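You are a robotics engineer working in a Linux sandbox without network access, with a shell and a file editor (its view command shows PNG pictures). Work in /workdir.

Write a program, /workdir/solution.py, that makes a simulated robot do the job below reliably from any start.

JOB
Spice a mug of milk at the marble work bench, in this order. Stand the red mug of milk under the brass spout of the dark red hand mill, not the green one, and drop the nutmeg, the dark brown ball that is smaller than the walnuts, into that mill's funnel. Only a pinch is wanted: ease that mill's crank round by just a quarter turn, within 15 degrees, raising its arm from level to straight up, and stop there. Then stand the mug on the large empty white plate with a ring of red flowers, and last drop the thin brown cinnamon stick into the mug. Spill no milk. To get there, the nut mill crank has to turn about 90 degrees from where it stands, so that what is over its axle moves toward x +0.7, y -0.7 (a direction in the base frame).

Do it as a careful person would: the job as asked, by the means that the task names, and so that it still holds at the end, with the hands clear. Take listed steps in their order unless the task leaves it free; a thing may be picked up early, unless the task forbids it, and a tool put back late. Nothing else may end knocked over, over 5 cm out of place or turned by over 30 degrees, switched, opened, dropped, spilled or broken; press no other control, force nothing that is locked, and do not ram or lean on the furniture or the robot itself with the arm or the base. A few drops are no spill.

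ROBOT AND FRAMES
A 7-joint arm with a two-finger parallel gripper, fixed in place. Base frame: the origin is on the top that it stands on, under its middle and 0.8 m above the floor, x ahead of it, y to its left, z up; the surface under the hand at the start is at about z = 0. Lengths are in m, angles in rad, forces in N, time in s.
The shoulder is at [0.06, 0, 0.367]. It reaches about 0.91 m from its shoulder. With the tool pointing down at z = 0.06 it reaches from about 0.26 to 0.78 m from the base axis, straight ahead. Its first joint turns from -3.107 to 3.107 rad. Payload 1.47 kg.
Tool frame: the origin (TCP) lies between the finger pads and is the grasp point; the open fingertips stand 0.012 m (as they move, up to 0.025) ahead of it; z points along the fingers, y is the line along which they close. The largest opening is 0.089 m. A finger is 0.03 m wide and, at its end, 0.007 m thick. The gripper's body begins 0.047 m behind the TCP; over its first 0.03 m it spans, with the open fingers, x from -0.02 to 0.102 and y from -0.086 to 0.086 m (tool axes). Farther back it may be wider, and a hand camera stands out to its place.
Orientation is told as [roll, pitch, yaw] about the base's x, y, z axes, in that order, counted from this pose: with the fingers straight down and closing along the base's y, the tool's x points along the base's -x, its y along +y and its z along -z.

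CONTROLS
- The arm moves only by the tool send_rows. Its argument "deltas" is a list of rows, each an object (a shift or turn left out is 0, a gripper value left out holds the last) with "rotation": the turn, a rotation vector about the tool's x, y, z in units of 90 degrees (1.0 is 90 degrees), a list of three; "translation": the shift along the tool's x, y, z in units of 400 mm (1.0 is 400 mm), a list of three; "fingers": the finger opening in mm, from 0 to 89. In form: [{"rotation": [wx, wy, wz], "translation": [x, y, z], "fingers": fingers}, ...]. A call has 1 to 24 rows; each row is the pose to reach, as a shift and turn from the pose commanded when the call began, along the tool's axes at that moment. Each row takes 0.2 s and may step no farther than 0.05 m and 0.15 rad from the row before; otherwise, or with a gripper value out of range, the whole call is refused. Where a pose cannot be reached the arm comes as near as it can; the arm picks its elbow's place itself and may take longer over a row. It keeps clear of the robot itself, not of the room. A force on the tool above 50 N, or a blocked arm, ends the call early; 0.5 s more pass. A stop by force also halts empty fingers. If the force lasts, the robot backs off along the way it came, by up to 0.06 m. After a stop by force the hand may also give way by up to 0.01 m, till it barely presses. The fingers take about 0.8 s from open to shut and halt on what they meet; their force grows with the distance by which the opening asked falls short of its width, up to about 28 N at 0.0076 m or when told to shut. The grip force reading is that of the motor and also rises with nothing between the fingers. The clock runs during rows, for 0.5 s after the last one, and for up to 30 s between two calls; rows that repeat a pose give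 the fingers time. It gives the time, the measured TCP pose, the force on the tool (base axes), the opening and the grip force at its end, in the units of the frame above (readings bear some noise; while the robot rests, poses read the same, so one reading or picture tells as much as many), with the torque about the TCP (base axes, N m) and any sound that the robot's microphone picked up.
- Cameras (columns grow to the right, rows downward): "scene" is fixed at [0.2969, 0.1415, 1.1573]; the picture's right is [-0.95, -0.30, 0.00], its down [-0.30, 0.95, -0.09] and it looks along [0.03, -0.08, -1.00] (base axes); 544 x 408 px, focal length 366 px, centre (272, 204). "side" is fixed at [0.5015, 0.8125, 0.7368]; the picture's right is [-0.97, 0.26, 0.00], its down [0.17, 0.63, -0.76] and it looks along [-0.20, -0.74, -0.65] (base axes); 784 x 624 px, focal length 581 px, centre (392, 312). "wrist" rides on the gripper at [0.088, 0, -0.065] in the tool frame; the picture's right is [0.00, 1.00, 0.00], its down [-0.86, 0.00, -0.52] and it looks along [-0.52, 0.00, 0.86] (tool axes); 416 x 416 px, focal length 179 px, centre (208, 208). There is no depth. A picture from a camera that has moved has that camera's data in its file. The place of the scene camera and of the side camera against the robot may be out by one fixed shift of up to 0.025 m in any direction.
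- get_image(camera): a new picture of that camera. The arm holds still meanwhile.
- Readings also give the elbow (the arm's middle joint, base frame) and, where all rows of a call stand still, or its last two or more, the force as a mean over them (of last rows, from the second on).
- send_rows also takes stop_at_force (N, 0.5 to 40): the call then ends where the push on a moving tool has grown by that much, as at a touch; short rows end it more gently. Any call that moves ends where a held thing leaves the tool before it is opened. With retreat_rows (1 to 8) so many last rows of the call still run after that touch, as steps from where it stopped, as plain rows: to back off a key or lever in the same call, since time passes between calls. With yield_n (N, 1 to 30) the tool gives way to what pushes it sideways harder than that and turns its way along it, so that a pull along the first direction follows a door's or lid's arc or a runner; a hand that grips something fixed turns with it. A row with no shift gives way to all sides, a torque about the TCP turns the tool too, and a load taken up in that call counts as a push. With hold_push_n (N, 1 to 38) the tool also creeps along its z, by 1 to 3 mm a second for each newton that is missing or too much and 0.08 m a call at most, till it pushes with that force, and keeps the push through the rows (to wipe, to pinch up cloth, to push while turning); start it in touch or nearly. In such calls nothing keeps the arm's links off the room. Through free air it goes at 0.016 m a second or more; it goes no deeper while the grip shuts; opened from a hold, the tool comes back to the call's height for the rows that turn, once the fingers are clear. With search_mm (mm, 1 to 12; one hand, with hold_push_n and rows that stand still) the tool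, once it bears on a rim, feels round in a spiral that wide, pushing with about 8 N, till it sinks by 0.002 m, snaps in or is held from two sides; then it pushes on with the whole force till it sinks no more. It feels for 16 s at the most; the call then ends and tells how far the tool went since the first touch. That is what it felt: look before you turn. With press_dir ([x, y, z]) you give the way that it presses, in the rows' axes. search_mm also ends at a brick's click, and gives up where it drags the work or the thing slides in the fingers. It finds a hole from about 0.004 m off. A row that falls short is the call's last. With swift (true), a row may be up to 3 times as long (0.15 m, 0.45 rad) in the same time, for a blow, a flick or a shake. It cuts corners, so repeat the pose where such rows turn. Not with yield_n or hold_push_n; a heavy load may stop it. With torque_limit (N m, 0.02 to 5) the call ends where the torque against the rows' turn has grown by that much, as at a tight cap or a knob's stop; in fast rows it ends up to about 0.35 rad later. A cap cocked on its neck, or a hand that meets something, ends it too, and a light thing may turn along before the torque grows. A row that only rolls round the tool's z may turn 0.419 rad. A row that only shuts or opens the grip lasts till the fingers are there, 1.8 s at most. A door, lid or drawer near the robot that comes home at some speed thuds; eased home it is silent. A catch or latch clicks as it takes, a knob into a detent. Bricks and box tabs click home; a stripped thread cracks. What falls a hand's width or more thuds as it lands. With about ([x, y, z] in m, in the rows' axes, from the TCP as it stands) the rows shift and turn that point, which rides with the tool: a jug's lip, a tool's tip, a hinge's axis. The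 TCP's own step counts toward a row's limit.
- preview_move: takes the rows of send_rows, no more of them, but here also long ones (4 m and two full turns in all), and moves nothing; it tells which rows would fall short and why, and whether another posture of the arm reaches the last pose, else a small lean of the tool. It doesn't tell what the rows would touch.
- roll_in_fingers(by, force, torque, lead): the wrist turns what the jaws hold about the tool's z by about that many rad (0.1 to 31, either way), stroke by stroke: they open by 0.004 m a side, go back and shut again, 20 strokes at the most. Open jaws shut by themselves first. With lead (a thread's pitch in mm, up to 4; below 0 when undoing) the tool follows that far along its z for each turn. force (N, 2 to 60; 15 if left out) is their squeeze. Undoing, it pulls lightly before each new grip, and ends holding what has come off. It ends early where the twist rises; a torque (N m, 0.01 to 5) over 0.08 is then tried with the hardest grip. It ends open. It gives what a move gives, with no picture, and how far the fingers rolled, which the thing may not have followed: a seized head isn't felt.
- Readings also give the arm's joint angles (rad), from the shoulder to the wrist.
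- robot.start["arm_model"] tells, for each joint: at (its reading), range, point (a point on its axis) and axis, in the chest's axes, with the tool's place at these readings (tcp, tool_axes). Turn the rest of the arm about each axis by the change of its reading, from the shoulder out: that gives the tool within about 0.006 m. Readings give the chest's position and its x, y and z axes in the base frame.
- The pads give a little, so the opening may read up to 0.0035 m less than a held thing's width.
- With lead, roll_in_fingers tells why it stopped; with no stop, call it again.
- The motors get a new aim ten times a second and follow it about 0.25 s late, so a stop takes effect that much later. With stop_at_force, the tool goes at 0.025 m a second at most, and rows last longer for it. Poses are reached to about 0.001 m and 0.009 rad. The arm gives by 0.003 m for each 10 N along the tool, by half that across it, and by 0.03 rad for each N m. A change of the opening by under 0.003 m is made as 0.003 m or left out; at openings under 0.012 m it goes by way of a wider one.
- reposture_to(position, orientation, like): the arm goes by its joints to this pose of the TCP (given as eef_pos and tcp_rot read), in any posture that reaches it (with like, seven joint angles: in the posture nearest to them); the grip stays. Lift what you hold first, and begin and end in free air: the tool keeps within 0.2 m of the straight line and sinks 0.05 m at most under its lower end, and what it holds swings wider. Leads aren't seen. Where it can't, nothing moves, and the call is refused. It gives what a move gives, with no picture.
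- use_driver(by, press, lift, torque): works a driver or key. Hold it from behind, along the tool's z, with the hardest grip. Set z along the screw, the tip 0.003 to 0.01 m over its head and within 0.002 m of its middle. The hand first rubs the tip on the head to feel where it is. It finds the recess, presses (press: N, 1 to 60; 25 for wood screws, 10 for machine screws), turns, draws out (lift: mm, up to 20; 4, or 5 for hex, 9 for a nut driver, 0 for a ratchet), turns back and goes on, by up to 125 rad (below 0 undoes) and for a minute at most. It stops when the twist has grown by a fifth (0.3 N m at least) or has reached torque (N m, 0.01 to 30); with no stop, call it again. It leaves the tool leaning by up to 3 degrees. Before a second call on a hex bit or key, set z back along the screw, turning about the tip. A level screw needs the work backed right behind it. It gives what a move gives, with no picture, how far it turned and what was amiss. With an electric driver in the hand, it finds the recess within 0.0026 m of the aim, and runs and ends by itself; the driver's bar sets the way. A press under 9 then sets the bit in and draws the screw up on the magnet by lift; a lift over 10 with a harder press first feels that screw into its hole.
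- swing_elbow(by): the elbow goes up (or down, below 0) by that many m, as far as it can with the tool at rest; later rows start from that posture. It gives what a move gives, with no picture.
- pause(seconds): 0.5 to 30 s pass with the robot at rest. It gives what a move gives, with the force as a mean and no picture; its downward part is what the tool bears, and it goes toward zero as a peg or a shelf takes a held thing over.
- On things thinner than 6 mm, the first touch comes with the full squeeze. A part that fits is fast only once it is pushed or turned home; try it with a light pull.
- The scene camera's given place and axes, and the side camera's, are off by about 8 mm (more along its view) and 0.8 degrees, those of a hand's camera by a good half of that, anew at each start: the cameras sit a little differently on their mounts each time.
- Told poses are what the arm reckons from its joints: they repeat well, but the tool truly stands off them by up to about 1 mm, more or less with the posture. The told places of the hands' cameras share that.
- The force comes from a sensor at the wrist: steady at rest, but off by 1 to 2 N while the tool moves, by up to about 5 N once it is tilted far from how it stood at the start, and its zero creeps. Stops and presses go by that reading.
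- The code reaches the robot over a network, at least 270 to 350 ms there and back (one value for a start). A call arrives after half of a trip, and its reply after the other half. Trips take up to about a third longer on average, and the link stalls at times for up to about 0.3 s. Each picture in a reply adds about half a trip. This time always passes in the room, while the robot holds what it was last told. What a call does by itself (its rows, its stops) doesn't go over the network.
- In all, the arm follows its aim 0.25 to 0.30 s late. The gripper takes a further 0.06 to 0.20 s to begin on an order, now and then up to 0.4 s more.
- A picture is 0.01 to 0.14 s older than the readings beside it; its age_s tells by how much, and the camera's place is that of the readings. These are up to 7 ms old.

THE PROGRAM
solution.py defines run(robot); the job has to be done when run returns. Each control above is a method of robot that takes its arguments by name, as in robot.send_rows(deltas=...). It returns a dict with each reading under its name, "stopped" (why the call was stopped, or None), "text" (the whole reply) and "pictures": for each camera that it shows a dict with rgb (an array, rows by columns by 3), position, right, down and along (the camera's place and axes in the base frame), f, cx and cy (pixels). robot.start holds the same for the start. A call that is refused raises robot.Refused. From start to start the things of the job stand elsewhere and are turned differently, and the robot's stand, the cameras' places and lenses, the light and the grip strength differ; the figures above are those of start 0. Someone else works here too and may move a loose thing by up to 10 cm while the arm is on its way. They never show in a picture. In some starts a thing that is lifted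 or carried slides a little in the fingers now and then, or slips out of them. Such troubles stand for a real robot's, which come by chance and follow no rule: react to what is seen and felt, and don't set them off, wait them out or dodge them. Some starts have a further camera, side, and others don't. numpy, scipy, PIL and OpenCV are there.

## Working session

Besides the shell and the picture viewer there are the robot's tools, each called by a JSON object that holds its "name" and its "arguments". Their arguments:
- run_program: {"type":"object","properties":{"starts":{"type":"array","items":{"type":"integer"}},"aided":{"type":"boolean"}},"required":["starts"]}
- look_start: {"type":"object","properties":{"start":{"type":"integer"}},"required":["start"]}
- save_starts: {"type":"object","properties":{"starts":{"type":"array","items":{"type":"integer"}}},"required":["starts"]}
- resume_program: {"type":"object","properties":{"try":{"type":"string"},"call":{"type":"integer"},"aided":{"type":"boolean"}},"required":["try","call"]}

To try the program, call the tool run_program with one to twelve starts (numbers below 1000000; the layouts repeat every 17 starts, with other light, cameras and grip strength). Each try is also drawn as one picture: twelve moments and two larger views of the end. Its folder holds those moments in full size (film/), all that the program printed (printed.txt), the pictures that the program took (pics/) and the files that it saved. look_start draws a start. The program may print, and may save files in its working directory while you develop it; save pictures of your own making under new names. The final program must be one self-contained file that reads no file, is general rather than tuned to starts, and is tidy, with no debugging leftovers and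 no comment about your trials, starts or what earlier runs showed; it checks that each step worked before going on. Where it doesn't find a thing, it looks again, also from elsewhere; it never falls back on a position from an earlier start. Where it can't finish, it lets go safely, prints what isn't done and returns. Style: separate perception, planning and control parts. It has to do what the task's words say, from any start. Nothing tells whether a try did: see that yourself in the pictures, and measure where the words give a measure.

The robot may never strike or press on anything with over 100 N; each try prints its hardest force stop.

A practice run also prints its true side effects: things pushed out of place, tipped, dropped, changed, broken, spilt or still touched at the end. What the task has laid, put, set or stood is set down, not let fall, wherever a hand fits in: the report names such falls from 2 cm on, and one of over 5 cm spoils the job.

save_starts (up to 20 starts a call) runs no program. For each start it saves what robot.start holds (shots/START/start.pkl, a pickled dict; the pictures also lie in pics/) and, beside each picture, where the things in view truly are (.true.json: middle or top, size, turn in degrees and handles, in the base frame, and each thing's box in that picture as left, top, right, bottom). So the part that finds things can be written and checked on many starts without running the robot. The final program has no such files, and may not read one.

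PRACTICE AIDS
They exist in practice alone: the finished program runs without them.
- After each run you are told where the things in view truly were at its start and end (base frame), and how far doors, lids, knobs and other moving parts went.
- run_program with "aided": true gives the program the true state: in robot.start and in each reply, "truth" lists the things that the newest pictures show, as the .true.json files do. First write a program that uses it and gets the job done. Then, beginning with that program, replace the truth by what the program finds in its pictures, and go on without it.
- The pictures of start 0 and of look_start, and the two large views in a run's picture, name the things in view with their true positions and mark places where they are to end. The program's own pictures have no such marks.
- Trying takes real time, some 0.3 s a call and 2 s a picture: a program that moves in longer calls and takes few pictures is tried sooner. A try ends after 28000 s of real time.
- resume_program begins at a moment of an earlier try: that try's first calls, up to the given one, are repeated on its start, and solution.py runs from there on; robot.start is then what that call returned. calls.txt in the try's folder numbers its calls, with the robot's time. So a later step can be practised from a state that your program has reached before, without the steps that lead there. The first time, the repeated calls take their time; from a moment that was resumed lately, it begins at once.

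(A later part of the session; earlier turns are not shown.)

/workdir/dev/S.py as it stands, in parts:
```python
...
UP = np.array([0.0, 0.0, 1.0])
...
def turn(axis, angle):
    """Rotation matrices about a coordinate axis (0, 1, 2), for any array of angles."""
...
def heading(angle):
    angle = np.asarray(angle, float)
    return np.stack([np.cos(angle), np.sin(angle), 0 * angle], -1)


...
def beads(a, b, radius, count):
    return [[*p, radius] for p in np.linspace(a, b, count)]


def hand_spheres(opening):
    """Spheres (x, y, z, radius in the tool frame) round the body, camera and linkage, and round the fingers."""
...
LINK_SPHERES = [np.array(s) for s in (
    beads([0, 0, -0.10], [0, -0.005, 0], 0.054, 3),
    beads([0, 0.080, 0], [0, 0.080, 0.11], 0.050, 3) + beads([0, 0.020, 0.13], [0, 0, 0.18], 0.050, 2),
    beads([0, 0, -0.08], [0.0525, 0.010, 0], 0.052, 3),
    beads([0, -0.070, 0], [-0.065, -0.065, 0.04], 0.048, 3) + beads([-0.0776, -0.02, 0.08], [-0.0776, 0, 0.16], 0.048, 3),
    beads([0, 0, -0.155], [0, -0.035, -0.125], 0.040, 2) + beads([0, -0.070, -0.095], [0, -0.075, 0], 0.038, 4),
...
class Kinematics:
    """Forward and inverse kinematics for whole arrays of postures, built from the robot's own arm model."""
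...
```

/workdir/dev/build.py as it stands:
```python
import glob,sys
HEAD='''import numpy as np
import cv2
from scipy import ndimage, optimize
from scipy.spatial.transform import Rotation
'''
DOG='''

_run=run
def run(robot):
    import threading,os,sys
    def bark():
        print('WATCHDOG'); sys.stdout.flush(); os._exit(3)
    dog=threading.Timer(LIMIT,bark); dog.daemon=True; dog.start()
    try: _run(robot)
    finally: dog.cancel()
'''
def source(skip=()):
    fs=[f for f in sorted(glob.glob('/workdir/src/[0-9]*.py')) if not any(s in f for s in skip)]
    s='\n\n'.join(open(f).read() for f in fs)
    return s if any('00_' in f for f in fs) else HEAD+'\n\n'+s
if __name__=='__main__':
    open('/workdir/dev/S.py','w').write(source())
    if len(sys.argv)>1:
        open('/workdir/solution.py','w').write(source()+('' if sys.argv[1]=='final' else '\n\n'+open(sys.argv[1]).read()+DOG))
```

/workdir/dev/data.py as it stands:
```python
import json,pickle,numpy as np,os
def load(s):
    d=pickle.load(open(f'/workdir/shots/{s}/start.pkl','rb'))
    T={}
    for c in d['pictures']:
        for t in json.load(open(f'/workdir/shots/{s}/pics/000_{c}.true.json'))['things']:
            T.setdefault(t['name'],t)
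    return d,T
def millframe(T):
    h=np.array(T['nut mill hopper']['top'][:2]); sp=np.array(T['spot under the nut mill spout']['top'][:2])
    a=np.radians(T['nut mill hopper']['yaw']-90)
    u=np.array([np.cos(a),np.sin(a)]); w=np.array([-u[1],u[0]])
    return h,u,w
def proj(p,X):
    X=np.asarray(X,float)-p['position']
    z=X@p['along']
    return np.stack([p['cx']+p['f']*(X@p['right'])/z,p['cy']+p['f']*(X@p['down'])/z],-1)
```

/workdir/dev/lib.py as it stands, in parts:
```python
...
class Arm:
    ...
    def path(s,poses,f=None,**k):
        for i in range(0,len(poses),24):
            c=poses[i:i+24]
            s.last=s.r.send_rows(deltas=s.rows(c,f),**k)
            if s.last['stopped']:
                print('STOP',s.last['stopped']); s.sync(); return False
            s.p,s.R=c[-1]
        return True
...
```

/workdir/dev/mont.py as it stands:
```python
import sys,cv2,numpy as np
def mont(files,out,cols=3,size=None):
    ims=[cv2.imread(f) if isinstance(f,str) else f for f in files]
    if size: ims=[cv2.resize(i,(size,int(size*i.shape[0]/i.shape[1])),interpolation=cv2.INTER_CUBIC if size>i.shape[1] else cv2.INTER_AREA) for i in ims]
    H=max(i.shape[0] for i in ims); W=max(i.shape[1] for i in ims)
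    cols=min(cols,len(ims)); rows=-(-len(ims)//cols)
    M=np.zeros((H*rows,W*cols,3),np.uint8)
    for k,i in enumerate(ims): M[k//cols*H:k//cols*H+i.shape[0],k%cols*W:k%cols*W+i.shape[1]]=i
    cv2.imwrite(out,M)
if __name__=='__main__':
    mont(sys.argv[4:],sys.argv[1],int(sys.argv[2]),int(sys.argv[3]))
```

```bash
cd /workdir; ls runs; for d in runs/00[56]*; do cut -c1-260 $d/printed.txt | sed 's/  */ /g'; done | head -80
```

```text
002_start0
003_start4
004_start9
005_start0
005_start15
survey dq 0.56 dt 1.6 qerr [ 0.01 -0.001 -0.003 0.003 -0.005 -0.005 0.007] perr [ 0. 0.2 -0.7] F [-0.2, -0.3, 0.8] [0.05, -0.05, -0.01] w 0.0888 0.1 None 3 []
survey dq 0.84 dt 2.0 qerr [ 0.009 0.014 0.003 -0. -0.01 -0.008 0.011] perr [0.3 0.5 0.2] F [-0.1, -0.6, 0.4] [0.09, -0.02, -0.01] w 0.0888 0.0 None 7 []
survey dq 5.02 dt 6.7 qerr [ 0.047 -0.034 -0.068 -0.009 0.036 0.019 -0.028] perr [ 0.5 0.6 -0.2] F [-0.1, -0.7, 0.1] [0.09, -0.02, 0.0] w 0.0888 0.1 None 16 []
survey dq 0.72 dt 2.0 qerr [ 0.061 -0.033 -0.085 -0.005 0.044 0.017 -0.03 ] perr [-0.1 0. -0.2] F [0.0, -0.8, 0.6] [0.11, 0.01, 0.0] w 0.0888 0.1 None 20 []
survey dq 0.4 dt 1.8 qerr [-0.024 0.007 0.029 -0.001 -0.004 -0.001 0.003] perr [-0.1 -0. -0.4] F [0.2, -1.1, 0.5] [0.15, 0.01, -0.01] w 0.0888 0.0 None 24 []
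survey dq 0.54 dt 1.8 qerr [ 0.14 0.039 -0.116 0.003 -0.051 -0.002 0.047] perr [-0.3 -0. -0.2] F [-0.1, 0.0, 0.5] [0.01, -0.01, 0.02] w 0.0888 0.1 None 31 []
survey dq 0.69 dt 1.8 qerr [ 0.013 0.028 0.004 -0.002 -0.02 0.016 0.014] perr [ 0.3 -0.5 0.3] F [0.2, 0.0, 0.4] [0.0, 0.03, 0.01] w 0.0888 0.0 None 37 []
survey dq 0.44 dt 1.5 qerr [ 0.043 0.04 -0.007 -0.005 -0.018 0.033 0.033] perr [-0.3 0.3 -0.3] F [-0.1, 0.6, -0.2] [-0.08, -0.01, 0.01] w 0.0888 0.1 None 41 []
overmug dq 0.91 dt 2.1 qerr [ 0.011 -0.018 -0.011 -0.004 0.018 -0.008 -0.01 ] perr [ 0. 0.6 -0.1] F [0.7, 0.5, 0.5] [-0.04, 0.08, 0.0] w 0.0888 0.1 None 46 []
pre dq 1.82 dt 3.2 qerr [ 0.01 0.018 -0.011 0.001 -0.005 0.017 -0.007] perr [-0.2 -0.2 -0.3] F [0.4, 0.8, -0.2] [-0.1, 0.02, -0.12] w 0.0888 0.2 None 51 []
near dq 0.71 dt 1.4 qerr [-0.082 0.088 0.064 0.006 -0.015 0.077 -0.049] perr [ 0.6 0.2 -0.2] F [0.7, 1.0, 0.3] [-0.08, 0.1, -0.13] w 0.0888 0.0 None 58 []
down dq 0.25 dt 2.1 qerr [-0.058 -0.124 0.144 0.088 0.12 -0.035 0.019] perr [-25.4 8.8 27.6] F [0.3, 0.9, -0.1] [-0.11, 0.01, -0.13] w 0.0888 0.1 stopped in row 3: the force on the tool changed by as much as was asked; the commanded pose now lies on th
close dq 0.15 dt 1.6 qerr [ 0.005 -0.01 0.002 0.001 0.009 0.002 -0.001] perr [0.8 0.2 2.4] F [-1.4, 1.1, 6.9] [-0.44, 0.02, -0.24] w 0.0769 27.8 None 68 []
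lift dq 0.11 dt 1.4 qerr [-0.012 0.015 0. 0.004 -0.014 0.008 0. ] perr [-1.4 -0.7 -2.4] F [0.5, 0.9, -2.8] [-0.12, 0.01, -0.13] w 0.0769 28.1 None 70 []
carry dq 0.03 dt 1.1 qerr [ 0.006 -0.003 -0.002 -0. 0.007 -0.001 0.001] perr [-0.3 -0. 0.2] F [0.4, 1.3, -2.4] [-0.15, 0.04, -0.16] w 0.0769 28.2 None 74 []
carry dq 0.07 dt 1.1 qerr [ 0.049 -0.036 -0.041 -0.004 0.005 -0.031 0.023] perr [ 0.1 -0.1 0.3] F [0.6, 1.5, -2.4] [-0.16, 0.07, -0.18] w 0.0769 27.5 None 77 []
carry dq 0.06 dt 1.1 qerr [ 0.049 -0.029 -0.046 -0.003 0.002 -0.029 0.02 ] perr [-0.2 -0.4 -0.3] F [0.5, 1.7, -2.3] [-0.18, 0.08, -0.2] w 0.0769 28.2 None 81 []
carry dq 0.06 dt 1.1 qerr [-0.026 0.013 0.024 0.004 -0.003 0.014 -0.012] perr [-0.4 0.1 -0.1] F [0.8, 1.8, -2.0] [-0.15, 0.12, -0.2] w 0.0769 27.8 None 85 []
under dq 0.34 dt 3.3 qerr [ 0.003 -0.001 -0.003 0.001 -0.003 0. 0.004] perr [-0.1 -0.3 -0.4] F [0.7, 2.1, -2.3] [-0.22, 0.1, -0.22] w 0.0769 27.5 None 96 []
set dq 0.06 dt 1.5 qerr [-0.007 -0.043 0.012 0.014 0.033 -0.019 -0.015] perr [ 0.5 0.4 13.5] F [0.6, 2.1, -2.3] [-0.22, 0.08, -0.22] w 0.0769 27.7 stopped in row 4: the force on the tool changed by as much as was asked; the commanded pose now lies on the r
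open dq 0.0 dt 1.6 qerr [0. 0. 0. 0.001 0. 0. 0. ] perr [-0.5 0. -0.6] F [0.7, 1.8, -0.3] [-0.22, 0.05, -0.2] w 0.0888 0.0 None 106 []
back dq 0.3 dt 1.9 qerr [ 0.015 -0.011 -0.018 -0.004 0.009 -0.018 0.006] perr [ 0.2 -0.2 0.8] F [0.5, 1.9, -0.4] [-0.23, 0.03, -0.2] w 0.0888 0.2 None 111 []
up dq 1.33 dt 1.9 qerr [ 0.04 0.011 -0.041 0.001 -0.041 0.01 0.028] perr [-0.9 0.1 -0.1] F [0.8, 1.8, -0.2] [-0.22, 0.07, -0.21] w 0.0888 0.1 None 120 []
precrank refused it found no way there; nothing moved [-2.262 -0.483 2.106 2.954 0.412 -0.916 2.035]
in dq 1.46 dt 11.2 qerr [ 0.176 -0.099 -0.147 0.033 0.022 -0.043 0.063] perr [-3.6 17.5 8. ] F [0.7, 1.7, -0.1] [-0.18, 0.08, -0.2] w 0.0451 0.0 stopped in row 6: the force on the tool changed by as much as was asked; the commanded pose now lies on the row
close refused row 1 steps farther than a row can; nothing moved
turn refused row 1 steps farther than a row can; nothing moved
turn refused row 1 steps farther than a row can; nothing moved
turn refused row 1 steps farther than a row can; nothing moved
open refused row 1 steps farther than a row can; nothing moved
out dq 1.33 dt 3.7 qerr [ 0.032 -0.002 -0.027 0. 0.031 0.008 -0.026] perr [0.6 0.8 0.2] F [1.0, 2.4, 0.1] [-0.25, 0.12, -0.28] w 0.0451 0.0 None 167 []
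away dq 0.91 dt 3.2 qerr [ 0.218 0.056 -0.257 -0.024 -0.42 0.071 0.295] perr [-0.1 -0.6 -1.1] F [0.3, 1.6, -0.5] [-0.2, 0.03, -0.16] w 0.0451 0.0 None 177 []
look dq 0.7 dt 1.8 qerr [ 0.023 -0.001 -0.022 0.001 -0.002 -0.001 0.001] perr [-0.4 -0.2 0.2] F [0.0, -0.1, 0.3] [0.0, 0.0, -0.01] w 0.0451 0.1 None 182 []
every row is in reach
survey dq 1.08 dt 2.2 qerr [-0.016 0.018 0.004 0.002 0.011 -0.011 -0.017] perr [ 0. -0.1 -0.4] F [-0.1, -0.1, 0.5] [0.03, -0.02, 0.0] w 0.0888 0.0 None 3 []
survey dq 0.61 dt 2.0 qerr [-0.025 0.017 0.017 -0.005 0.014 0.004 -0.017] perr [-0.1 -0.1 -0.2] F [0.0, -0.1, -0.3] [0.02, 0.01, 0.0] w 0.0888 0.1 None 7 []
survey dq 0.49 dt 2.0 qerr [ 0.007 0.006 -0.007 -0.001 0.002 0.003 -0.001] perr [-0.1 0.6 -0.5] F [-0.2, 0.4, -0.3] [-0.03, -0.01, 0.01] w 0.0888 0.1 None 11 []
survey dq 0.71 dt 2.2 qerr [-0.047 -0.011 0.056 0.002 -0.02 -0.005 0.014] perr [-0.5 -0.2 0.1] F [0.5, 0.0, -0.3] [0.0, 0.07, 0.01] w 0.0888 0.1 None 15 []
survey dq 0.43 dt 1.8 qerr [-0.083 -0.019 0.099 0.011 -0.029 -0.016 0.019] perr [-0.8 -0. -0.3] F [-0.1, -0.1, -0.1] [0.0, 0.0, 0.0] w 0.0888 0.0 None 19 []
survey dq 0.49 dt 2.0 qerr [-0.034 0.002 0.031 0.001 0.005 0. -0.008] perr [-0.2 -0.1 0.1] F [-0.3, 0.4, -0.1] [-0.04, -0.03, 0.02] w 0.0888 0.1 None 23 []
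survey dq 0.93 dt 2.4 qerr [-0.01 0.024 -0.005 -0. 0.019 -0.012 -0.017] perr [ 0.4 -0.2 -0.3] F [0.1, 0.3, 0.1] [-0.03, 0.02, 0.01] w 0.0888 0.1 None 30 []
survey dq 0.5 dt 1.9 qerr [-0.009 0.002 0.004 0.005 -0.001 -0.006 -0.002] perr [-0.3 -0.4 -0.3] F [0.1, -0.1, -0.4] [0.0, 0.01, 0.01] w 0.0888 0.1 None 35 []
overmug dq 0.86 dt 2.4 qerr [ 0.004 0.029 -0.004 -0.002 0.023 -0.018 -0.017] perr [ 0.1 -0. -0.1] F [-0.1, 0.1, -0.1] [-0.02, -0.01, 0.0] w 0.0888 0.0 None 40 []
pre dq 1.68 dt 3.1 qerr [-0.077 0.042 0.08 -0.001 0.018 -0.057 -0.002] perr [-0.4 -0.1 -0.5] F [0.5, 0.0, 0.0] [-0.03, 0.05, -0.02] w 0.0888 0.0 None 48 []
near dq 0.63 dt 1.9 qerr [-0.06 -0.023 0.057 0.001 0.006 0.024 -0.016] perr [0.7 0.8 0.8] F [0.1, 0.2, 0.0] [-0.06, 0.02, -0.02] w 0.0888 0.1 None 55 []
down dq 0.42 dt 2.2 qerr [ 0.184 -0.192 -0.15 0.116 0.192 0.043 -0.239] perr [-24.9 5.2 27.3] F [0.2, -0.2, -0.2] [-0.01, 0.01, 0.0] w 0.0888 0.0 stopped in row 3: the force on the tool changed by as much as was asked; the commanded pose now lies on the
close dq 0.27 dt 2.0 qerr [-0.024 -0.023 0.024 0.01 0.037 0.026 -0.048] perr [-1.3 -0.2 0.9] F [-2.9, 1.1, 7.5] [-0.29, -0.04, -0.1] w 0.0732 19.1 None 66 []
lift dq 0.18 dt 1.5 qerr [-0.002 0.007 -0.002 -0.004 -0.024 -0.007 0.025] perr [ 0.5 -0.3 -0.8] F [0.4, -0.2, -2.7] [-0.03, 0.04, -0.01] w 0.0732 19.5 None 71 []
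carry dq 0.06 dt 1.6 qerr [-0.065 -0.039 0.049 0.007 0.008 0.032 -0.045] perr [ 0.3 -0.3 0.2] F [0.2, -0.2, -2.4] [-0.02, 0.05, 0.0] w 0.0732 19.8 None 78 []
carry dq 0.2 dt 1.4 qerr [-0.065 -0.039 0.05 0.007 0.014 0.032 -0.044] perr [ 0. 0.2 -0.4] F [0.2, 0.1, -2.3] [-0.01, 0.06, -0.01] w 0.0732 19.4 None 81 []
carry dq 0.2 dt 1.4 qerr [-0.052 -0.036 0.04 0.008 0.029 0.029 -0.06 ] perr [ 0.3 -0.3 0.5] F [0.3, 0.1, -2.4] [0.0, 0.06, -0.02] w 0.0732 19.2 None 84 []
carry dq 0.18 dt 1.4 qerr [-0.039 -0.03 0.035 0.008 0.035 0.027 -0.058] perr [-0.5 0.1 -0.5] F [0.2, -0.2, -2.2] [0.04, 0.06, -0.01] w 0.0732 19.3 None 88 []
under dq 0.46 dt 3.3 qerr [-0.004 -0. 0.004 -0.001 0.006 0.002 -0.01 ] perr [0.8 0.2 0.2] F [0.2, -0.2, -2.2] [0.04, 0.05, 0.0] w 0.0732 18.8 None 100 []
set dq 0.05 dt 1.7 qerr [ 0.019 -0.028 -0.025 0.016 0.011 -0.017 -0.022] perr [-0.3 0.1 12.1] F [0.5, -0.1, -1.9] [0.05, 0.1, -0.03] w 0.0732 19.6 stopped in row 4: the force on the tool changed by as much as was asked; the commanded pose now lies on the ro
open dq 0.0 dt 1.9 qerr [-0.002 0.002 0.002 -0.002 0. 0.001 0. ] perr [ 0.7 -0.5 -0.2] F [0.3, -0.2, 0.2] [0.02, 0.04, -0.01] w 0.0888 0.1 None 112 []
back dq 0.39 dt 1.9 qerr [ 0.001 -0.002 0.001 0.001 -0.002 0.002 0.003] perr [-0.5 0.1 0. ] F [0.1, -0.3, -0.2] [0.01, 0.0, 0.02] w 0.0888 0.0 None 119 []
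up dq 1.03 dt 2.4 qerr [ 0.017 -0.074 0.019 -0.025 -0.087 0.048 0.076] perr [ 1.2 -0.6 0.6] F [0.6, -0.3, 0.0] [0.02, 0.08, -0.03] w 0.0888 0.0 None 126 []
precrank dq 2.65 dt 4.2 qerr [-0.048 -0.027 0.047 -0.001 0.015 -0.015 -0.033] perr [-0.2 -0.1 0.2] F [0.3, -0.2, 0.2] [0.03, 0.04, -0.02] w 0.0888 0.1 None 139 []
in dq 0.34 dt 4.9 qerr [-0.01 -0.005 0.022 -0.005 0.027 0.004 -0.021] perr [ 0.5 -0. -1.1] F [0.5, -0.3, 0.3] [0.03, 0.06, -0.02] w 0.0456 0.0 None 156 []
close dq 0.01 dt 1.8 qerr [-0.001 -0.014 -0.004 0.005 -0.013 0.008 -0.006] perr [-0.8 0.9 0.5] F [1.7, 1.9, 0.3] [0.14, 0.17, -0.04] w 0.0224 19.7 None 161 []
turn dq 0.65 dt 2.6 qerr [-0.004 -0.003 0.01 0.001 0.022 0. -0.017] perr [-0.5 0.5 -0.7] F [-0.5, 3.9, -1.8] [0.17, 0.16, -0.03] w 0.0224 19.5 None 169 []
turn dq 0.66 dt 2.4 qerr [-0.037 -0.018 0.036 -0. -0.043 -0.001 0.03 ] perr [-0.3 -0.2 0.2] F [0.0, 3.2, -1.9] [0.21, 0.11, -0.09] w 0.0224 19.6 None 176 []
turn dq 0.62 dt 2.3 qerr [ 0.001 0.002 -0.002 -0.004 -0.003 0.003 0.008] perr [ 0.4 -0.2 1.2] F [-1.3, 2.2, -0.4] [0.12, 0.13, -0.03] w 0.0224 19.9 None 183 []
open dq 0.01 dt 2.0 qerr [ 0.003 -0.005 -0.001 0.008 -0.002 -0.014 -0.003] perr [ 0.3 -0.3 0.3] F [0.3, 0.0, 0.0] [-0.01, 0.05, 0.0] w 0.0448 0.0 None 191 []
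out dq 0.15 dt 1.9 qerr [-0.008 -0.001 0.009 -0.003 -0.004 0.002 0.001] perr [ 0.2 -0.1 0.7] F [0.0, 0.2, 0.0] [-0.02, -0.01, 0.01] w 0.0448 0.0 None 195 []
away dq 1.01 dt 2.9 qerr [-0.04 0.013 0.031 0.006 0.019 -0.015 -0.015] perr [-0.2 0.2 -0.2] F [0.1, -0.3, 0.1] [0.04, 0.03, 0.01] w 0.0448 0.0 None 205 []
look dq 4.5 dt 6.2 qerr [-0.013 0.018 0.002 -0.001 0.02 -0.011 -0.013] perr [0.3 0. 0.1] F [0.1, -0.2, -0.1] [0.02, 0.02, 0.01] w 0.0448 0.1 None 220 []
every row is in reach
```

```bash
cd /workdir; python3 -c "
import pickle,sys; sys.path.insert(0,'dev')
from mont import mont
P=pickle.load(open('runs/005_start15/pics.pkl','rb'))
print([(i,p['tag'],p['cam']) for i,p in enumerate(P)])
mont([P[i]['rgb'][...,::-1].copy() for i in (0,3,7,8,9,11,12,14,15,17,19,20)],'v/m.png',4,480)
"
```

```text
[(0, 'survey', 'wrist'), (1, 'survey', 'wrist'), (2, 'survey', 'wrist'), (3, 'survey', 'wrist'), (4, 'survey', 'wrist'), (5, 'survey', 'wrist'), (6, 'survey', 'wrist'), (7, 'survey', 'wrist'), (8, 'mug', 'wrist'), (9, 'pre', 'wrist'), (10, 'arm', 'side'), (11, 'atmug', 'wrist'), (12, 'held', 'wrist'), (13, 'under', 'side'), (14, 'back', 'wrist'), (15, 'precrank', 'wrist'), (16, 'arm', 'side'), (17, 'crankgrip', 'wrist'), (18, 'arm', 'side'), (19, 'cranked', 'wrist'), (20, 'cranked', 'wrist')]
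```

View /workdir/v/m.png

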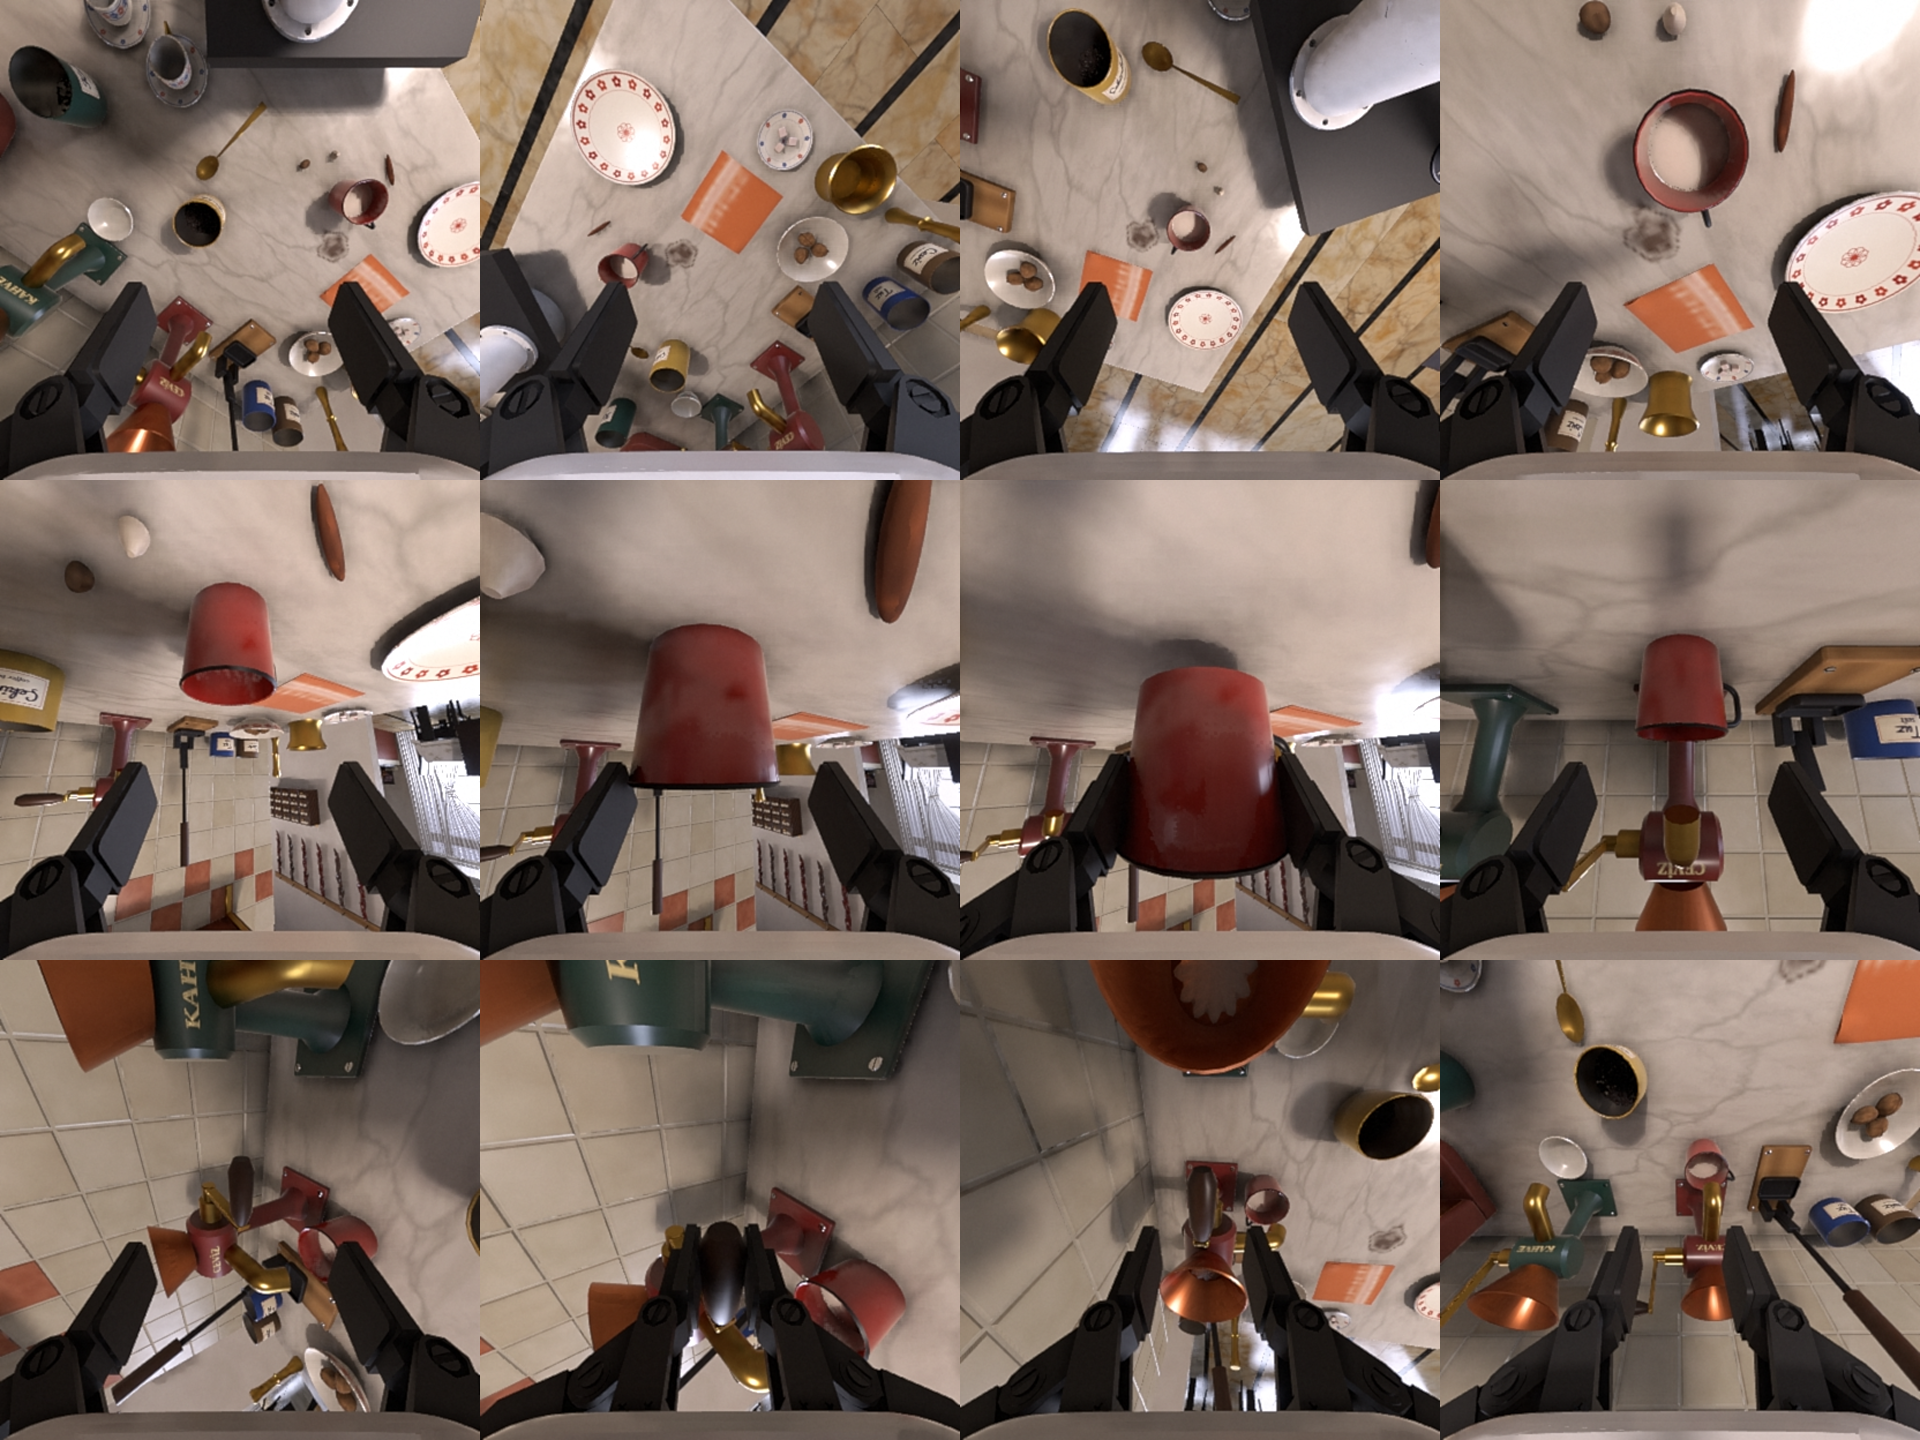

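```bash
cd /workdir; cat >> src/10_arm.py <<'E'

    def spheres(self, q, hand):
        """The arm's links and then the hand, each as an array of (x, y, z, radius) in the base frame."""
        frames = self.frames(np.asarray(q, float))
        return [placed(s, *f) for s, f in zip(LINK_SPHERES + [hand], frames[:6] + frames[7:])]


def placed(spheres, origin, axes):
    centres = spheres[:, :3] @ np.swapaxes(axes, -1, -2) + origin[..., None, :]
    return np.concatenate([centres, np.broadcast_to(spheres[:, 3:], centres.shape[:-1] + (1,))], -1)


STAND_LOW, STAND_HIGH = np.array([-0.141, -0.137, 0.066]), np.array([0.141, 0.226, 0.101])
POLE, POLE_RADIUS = np.array([-0.093, 0.176, 0.0]), 0.034
E
cat > src/20_view.py <<'E'
# ---------------------------------------------------------------- perception: pictures

class View:
    """One picture with its camera's place; what the robot itself hides is marked as unseen."""

    def __init__(self, picture, robot_spheres, in_hand):
        self.in_hand = in_hand
        self.told = np.array(picture["position"], float), Rotation.from_matrix(
            np.column_stack([picture["right"], picture["down"], picture["along"]])).as_matrix()
        self.position, self.axes = self.told
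        self.f, self.centre = picture["f"], np.array([picture["cx"], picture["cy"]]) - 0.5
        self.raw = np.ascontiguousarray(picture["rgb"][..., :3])
        self.seen = self._past_robot(robot_spheres)
        self.rgb = self._balanced()

    def corrected(self, error):
        position, axes = self.told
        return position + axes @ error[:3], axes @ Rotation.from_rotvec(error[3:]).as_matrix()

    def rays(self, pixels, axes=None):
        flat = np.concatenate([(pixels - self.centre) / self.f, np.ones(pixels.shape[:-1] + (1,))], -1)
        return flat / np.linalg.norm(flat, axis=-1, keepdims=True) @ (self.axes if axes is None else axes).T

    def project(self, points):
        local = (points - self.position) @ self.axes
        return np.where(local[..., 2:] > 0.01, self.centre + self.f * local[..., :2] / np.maximum(local[..., 2:], 0.01), -1e3)

    def at_pixels(self, image, pixels):
        grid = pixels.reshape(-1, pixels.shape[-2], 2).astype(np.float32)
        return cv2.remap(image, grid, None, cv2.INTER_LINEAR).reshape(pixels.shape[:-1] + image.shape[2:])

    def sample(self, points, image=None):
        """The picture's values at points in space, and whether each is in sight."""
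        pixels = self.project(points)
        return self.at_pixels(self.rgb if image is None else image, pixels), self.at_pixels(self.seen, pixels) > 0.99

    def pixel_size(self, point):
        return np.linalg.norm(point - self.position) / self.f

    def _past_robot(self, spheres):
        height, width = self.raw.shape[:2]
        rays = self.rays(np.dstack(np.meshgrid(np.arange(0, width, 4) + 1.5, np.arange(0, height, 4) + 1.5)))
        offset, radius = spheres[:, :3] - self.position, spheres[:, 3] + (0.005 if self.in_hand else 0.015)
        apart = np.linalg.norm(offset, axis=1)
        tangent = np.where(apart > radius + 0.012, np.sqrt(np.maximum(apart ** 2 - radius ** 2, 0)), np.inf)
        hidden = (rays @ offset.T > tangent).any(-1)
        ends = np.stack([(c - self.position) / (rays + 1e-9) for c in (STAND_LOW - 0.006, STAND_HIGH + 0.006)])
        hidden |= ends.max(0).min(-1) > np.maximum(ends.min(0).max(-1), 0)
        return cv2.resize((~hidden).astype(np.float32), (width, height), interpolation=cv2.INTER_NEAREST)

    def _balanced(self):
        """The picture scaled so that the pale, almost colourless marble reads about (1, 1, 1)."""
        rgb = self.raw.astype(np.float32) + 4
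        some = rgb[::3, ::3][self.seen[::3, ::3] > 0]
        if len(some) < 100:
            return rgb / 150
        some = some[some.min(1) >= np.percentile(some.min(1), 40)]
        tint = np.log(some[:, [0, 2]] / some[:, [1]])
        mode = np.median(tint, 0)
        for reach in (0.1, 0.06, 0.04, 0.03):
            near = np.linalg.norm(tint - mode, axis=1)
            near = near <= max(reach, np.percentile(near, 10))
            mode = np.median(tint[near], 0)
        return rgb / np.median(some[near], 0)


def match_features(views):
    """Pairs of pixels that show the same spot in two views: (first, second, pixels in each)."""
    sift, found, pairs = cv2.SIFT_create(1500, contrastThreshold=0.008, enable_precise_upscale=True), [], []
    for view in views:
        grey = np.clip(160 * view.rgb.mean(2), 0, 255).astype(np.uint8)
        keys, codes = sift.detectAndCompute(grey, cv2.erode(view.seen, np.ones((7, 7))).astype(np.uint8))
        found.append((np.array([k.pt for k in keys]), codes))
    for i, j in itertools.combinations(range(len(views)), 2):
        (first, first_codes), (second, second_codes) = found[i], found[j]
        if min(len(first), len(second)) < 10:
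            continue
        spots = [on_table(v.position, v.rays(p)) for v, p in ((views[i], first), (views[j], second))]
        near = (cdist(*spots) < 0.06).astype(np.uint8)
        best = [m[0] for m in cv2.BFMatcher().knnMatch(first_codes, second_codes, 2, near)
                if len(m) == 2 and m[0].distance < min(0.7 * m[1].distance, 260)]
        if best:
            pairs.append((i, j, first[[m.queryIdx for m in best]], second[[m.trainIdx for m in best]]))
    return pairs


def on_table(origin, rays, height=0.0):
    return origin + rays * (height - origin[2]) / np.minimum(rays[..., 2:], -0.05)


def calibrate(views):
    """How the hand camera sits off its told place (shift and turn in its own axes), from spots seen twice.

    Two rays to one spot have to meet, and for spots in the marble they have to meet at z = 0.
    """
    pairs = match_features(views)
    if sum(len(p[2]) for p in pairs) < 60:
        return None

    def gaps(error):
        poses, out = [v.corrected(error) for v in views], []
        for i, j, first, second in pairs:
            (a, a_axes), (b, b_axes) = poses[i], poses[j]
            gap = on_table(a, views[i].rays(first, a_axes)) - on_table(b, views[j].rays(second, b_axes))
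            middle = on_table(a, views[i].rays(first, a_axes))
            parallax = (a - middle) / a[2] - (b - middle) / b[2]
            parallax /= np.linalg.norm(parallax, axis=1, keepdims=True) + 1e-9
            blur = np.hypot(*[np.sum((c - middle) ** 2, 1) / c[2] for c in (a, b)]) / views[i].f
            out.append(np.column_stack([np.cross(parallax, gap)[:, 2], np.sum(parallax * gap, 1)]) / blur[:, None])
        return np.vstack(out)

    def misfit(error, weights):
        return np.concatenate([(gaps(error) * weights).ravel(), 0.3 * error / [0.005, 0.005, 0.007, 0.008, 0.008, 0.008]])

    error = np.zeros(6)
    for scale in (4, 2, 1, 0.6, 0.4, 0.3, 0.3, 0.3):
        off = gaps(error) / scale
        weights = 1 / (1 + np.column_stack([off[:, 0] ** 2, np.sum(off ** 2, 1)]))
        error = optimize.least_squares(misfit, error, args=(weights,), x_scale=0.005, max_nfev=2).x
    return error if np.sum(np.abs(gaps(error)).max(1) < 0.5) >= 40 else None
E
cat > src/00_head.py <<'E'
"""Spice a mug of milk: mug under the red mill, nutmeg in, a quarter turn, mug onto the plate, cinnamon in.

The parts, in order: the arm's geometry, perception, planning, control, and the job's steps.
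Lengths are in metres and angles in radians, in the robot's base frame.
"""

import itertools
from collections import namedtuple

import cv2
import numpy as np
from scipy import ndimage, optimize, sparse
from scipy.sparse import csgraph
from scipy.spatial.distance import cdist
from scipy.spatial.transform import Rotation
E
cat >> src/20_view.py <<'E'


def make_view(picture, kinematics, q, opening, in_hand):
    body, fingers = hand_spheres(opening)
    hand = np.vstack([body[body[:, 0] < 0.03] if in_hand else body, fingers])
    posts = beads([0.06, 0, 0.12], [0.06, 0, 0.26], 0.06, 4) + beads(POLE + 0.1 * UP, POLE + UP, POLE_RADIUS, 30)
    return View(picture, np.vstack(kinematics.spheres(q, hand) + [posts]), in_hand)
E
cat > dev/pv.py <<'E'
import sys; sys.path.insert(0,'/workdir/dev')
import pickle,time,warnings
from data import load,millframe
from S import *
import S
from mont import mont
np.set_printoptions(precision=4,suppress=True,linewidth=200)
def getviews(run,s,cal=True):
    P=pickle.load(open(f'/workdir/runs/{run}/pics.pkl','rb')); d,T=load(s%17); k=Kinematics(d)
    V=[]
    for p in P:
        v=make_view(p,k,p['q'],p['reading']['width'],p['cam']=='wrist'); v.tag=p['tag']; v.truth=p.get('truth'); v.q=p['q']; V.append(v)
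    e=None
    if cal:
        e=calibrate([v for v in V if v.tag=='survey'])
        for v in V:
            if v.in_hand: v.position,v.axes=v.corrected(e)
    return V,T,e
def bgr(x,g=150): return np.clip(x[...,::-1]*g,0,255).astype(np.uint8).copy()
def zoom(v,c,r,pts=(),size=300):
    q=v.project(np.asarray(c,float)); Z=size/(2*r/v.pixel_size(c)); o=q-size/2/Z
    im=cv2.warpAffine(bgr(v.rgb),np.array([[Z,0,-Z*o[0]],[0,Z,-Z*o[1]]]),(size,size),flags=cv2.INTER_CUBIC)
    for X in pts:
        for a in (v.project(np.asarray(X,float).reshape(-1,3))-o)*Z:
            if np.abs(a).max()<3000: cv2.circle(im,(int(round(a[0])),int(round(a[1]))),1,(0,255,0),-1)
    return im
E
python3 dev/build.py; cat > /tmp/a.py <<'E'
import sys; sys.path.insert(0,'/workdir/dev')
from pv import *
ims=[]
for s in (0,15):
    t=time.time(); V,T,e=getviews(f'005_start{s}',s); print(e,time.time()-t)
    Sv=V[:8]; print(sum(len(p[2]) for p in match_features(Sv)),calibrate(Sv[::2]),calibrate(Sv[1::2]),calibrate(Sv[:5]))
    m=np.array(T['enamel mug']['centre'])*[1,1,0]-0.015*heading(np.radians(T['enamel mug']['yaw'])); a=heading(np.linspace(0,6.28,24))
    for i in (2,6,8,9): ims.append(zoom(V[i],m+0.05*UP,0.08,[m+0.04*a+0.073*UP,m+0.034*a]))
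    for n in('nutmeg','cinnamon stick'): ims.append(zoom(V[7],np.array(T[n]['centre']),0.04,[T[n]['centre']]))
ims+= [cv2.resize(bgr(v.rgb*(0.4+0.6*v.seen[...,None])),(300,300)) for v in (V[0],V[7],V[10],V[16],V[18],V[20])]
mont(ims,'v/m.png',6)
E
timeout 200 python3 /tmp/a.py
```

```text
[-0.0024  0.0069  0.0012  0.0056 -0.0022 -0.003 ] 1.1120946407318115
2599 [-0.0023  0.007   0.0015  0.0058 -0.0025 -0.0023] [-0.0034  0.0067  0.0009  0.0056 -0.0004 -0.0043] [-0.0022  0.007   0.0011  0.0062 -0.0019 -0.0012]
[-0.0004  0.0021  0.0094 -0.0046 -0.0006  0.0011] 0.9819307327270508
2743 [-0.0004  0.0023  0.0089 -0.0046 -0.0004  0.0022] [ 0.      0.0032  0.0099 -0.0017 -0.0018 -0.0011] [-0.0002  0.0011  0.0092 -0.0067 -0.0011  0.001 ]
```

View /workdir/v/m.png

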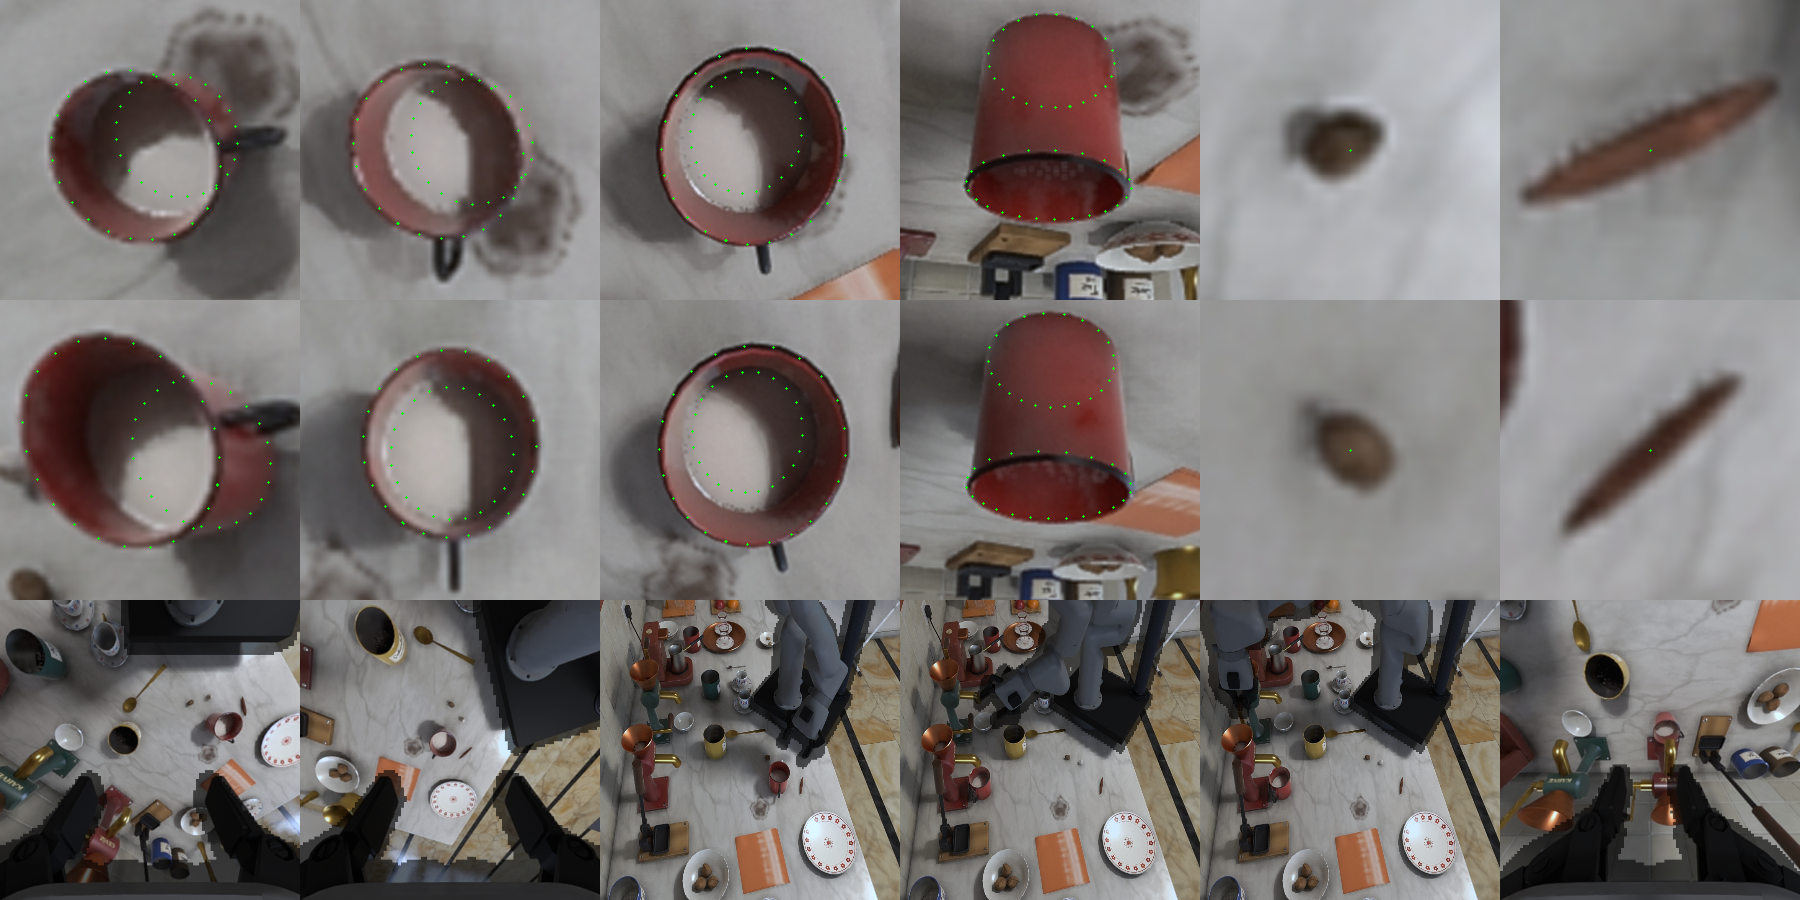

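```bash
cd /workdir; cat > src/22_relief.py <<'E'
# ---------------------------------------------------------------- perception: how high the clutter stands

class Frame:
    """A level frame on the bench. The mill's has x out along the spout and y along the axle toward the crank."""

    def __init__(self, origin, yaw):
        self.origin, self.yaw, self.axes = np.array([origin[0], origin[1], 0.0]), float(yaw), turn(2, yaw)

    def to_base(self, points):
        return self.origin + np.asarray(points, float) @ self.axes.T

    def to_local(self, points):
        return (np.asarray(points, float) - self.origin) @ self.axes


class Grid:
    """Square cells over a rectangle of a level frame."""

    def __init__(self, frame, low, high, cell):
        self.frame, self.low, self.cell = frame, np.array(low, float), cell
        x, y = np.meshgrid(*[np.arange(a, b, cell) for a, b in zip(low, high)], indexing="ij")
        self.local = np.dstack([x, y, 0 * x])
        self.points = frame.to_base(self.local)
        self.shape = x.shape

    def index(self, points):
        return (self.frame.to_local(points)[..., :2] - self.low) / self.cell

    def point(self, index):
        return self.frame.to_base([*(self.low + self.cell * np.asarray(index)), 0.0])

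    def near(self, point, radius):
        return np.linalg.norm(self.points[..., :2] - point[:2], axis=-1) < radius


def bench_grid(mill, cell):
    return Grid(mill, (-0.06, -0.62), (0.78, 0.62), cell)


def blurred(image, sigma):
    return cv2.GaussianBlur(image, (0, 0), sigma)


def disc(radius):
    return cv2.getStructuringElement(cv2.MORPH_ELLIPSE, (2 * round(radius) + 1,) * 2)


def steep_enough(view, points, slope):
    return np.linalg.norm(points[..., :2] - view.position[:2], axis=-1) < slope * (view.position[2] - points[..., 2])


def measure_relief(views, grid):
    """The height of each cell: the level at which the views' local patterns agree, where they clearly do."""
    levels = np.arange(0, 0.17, 0.005)
    features = []
    for view in views:
        log = np.log(view.rgb + 0.15)
        features.append(np.dstack([log.mean(2), log[..., 0] - log[..., 1], log[..., 2] - log[..., 1]]))
    agreement = []
    for level in levels:
        total, squares, count = 0, 0, 0
        for view, image in zip(views, features):
            values, seen = view.sample(grid.points + level * UP, image)
            seen = cv2.erode((seen & steep_enough(view, grid.points, 1.35)).astype(np.float32), disc(3))
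            values = values - blurred(values, 2.0)
            values *= (seen / np.sqrt(blurred(np.einsum("ijk,ijk->ij", values, values), 1.8) + 0.015 ** 2))[..., None]
            total, squares, count = total + values, squares + np.einsum("ijk,ijk->ij", values, values), count + seen
        shared = np.einsum("ijk,ijk->ij", total, total) - squares
        agreement.append(blurred(shared / (count * (count - 1) + 2.5), 1.6))
    agreement = np.array(agreement)
    best, height = agreement.max(0), levels[agreement.argmax(0)]
    raised = (best > 0.3) & (best > agreement[0] + 0.08) & (height > 0.004)
    labels, _ = ndimage.label(raised)
    raised &= np.bincount(labels.ravel())[labels] >= 10
    height = ndimage.median_filter(np.where(raised, height, 0), 3).astype(np.float32)
    return fill_hollows(height, levels)


def fill_hollows(height, levels):
    """Only the rims of tins, cups and bowls show well, so what a rim encloses counts as solid."""
    filled = height.copy()
    for level in levels[1:]:
        closed = ndimage.binary_fill_holes(cv2.dilate((height >= level - 1e-4).astype(np.uint8), disc(3)))
        filled = np.maximum(filled, level * cv2.erode(closed.astype(np.uint8), disc(3)))
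    return filled
E
python3 dev/build.py; cat > /tmp/a.py <<'E'
import sys; sys.path.insert(0,'/workdir/dev')
from pv import *
ims=[]
for s in (0,15):
    V,T,e=getviews(f'005_start{s}',s); h,u,w=millframe(T); mill=Frame(h,np.arctan2(u[1],u[0])); g=bench_grid(mill,0.003)
    t=time.time(); H=measure_relief(V[:8],g); print(time.time()-t)
    A=[np.where(s[...,None],x,np.nan) for x,s in (v.sample(g.points) for v in V[:8])]
    warnings.simplefilter('ignore'); ims+=[bgr(np.nan_to_num(np.nanmedian(A,0))),cv2.applyColorMap(np.uint8(np.clip(H/0.12,0,1)*255),cv2.COLORMAP_TURBO)]
mont(ims,'v/m.png',2,800)
E
timeout 200 python3 /tmp/a.py
```

```text
3.221597194671631
4.030191659927368
```

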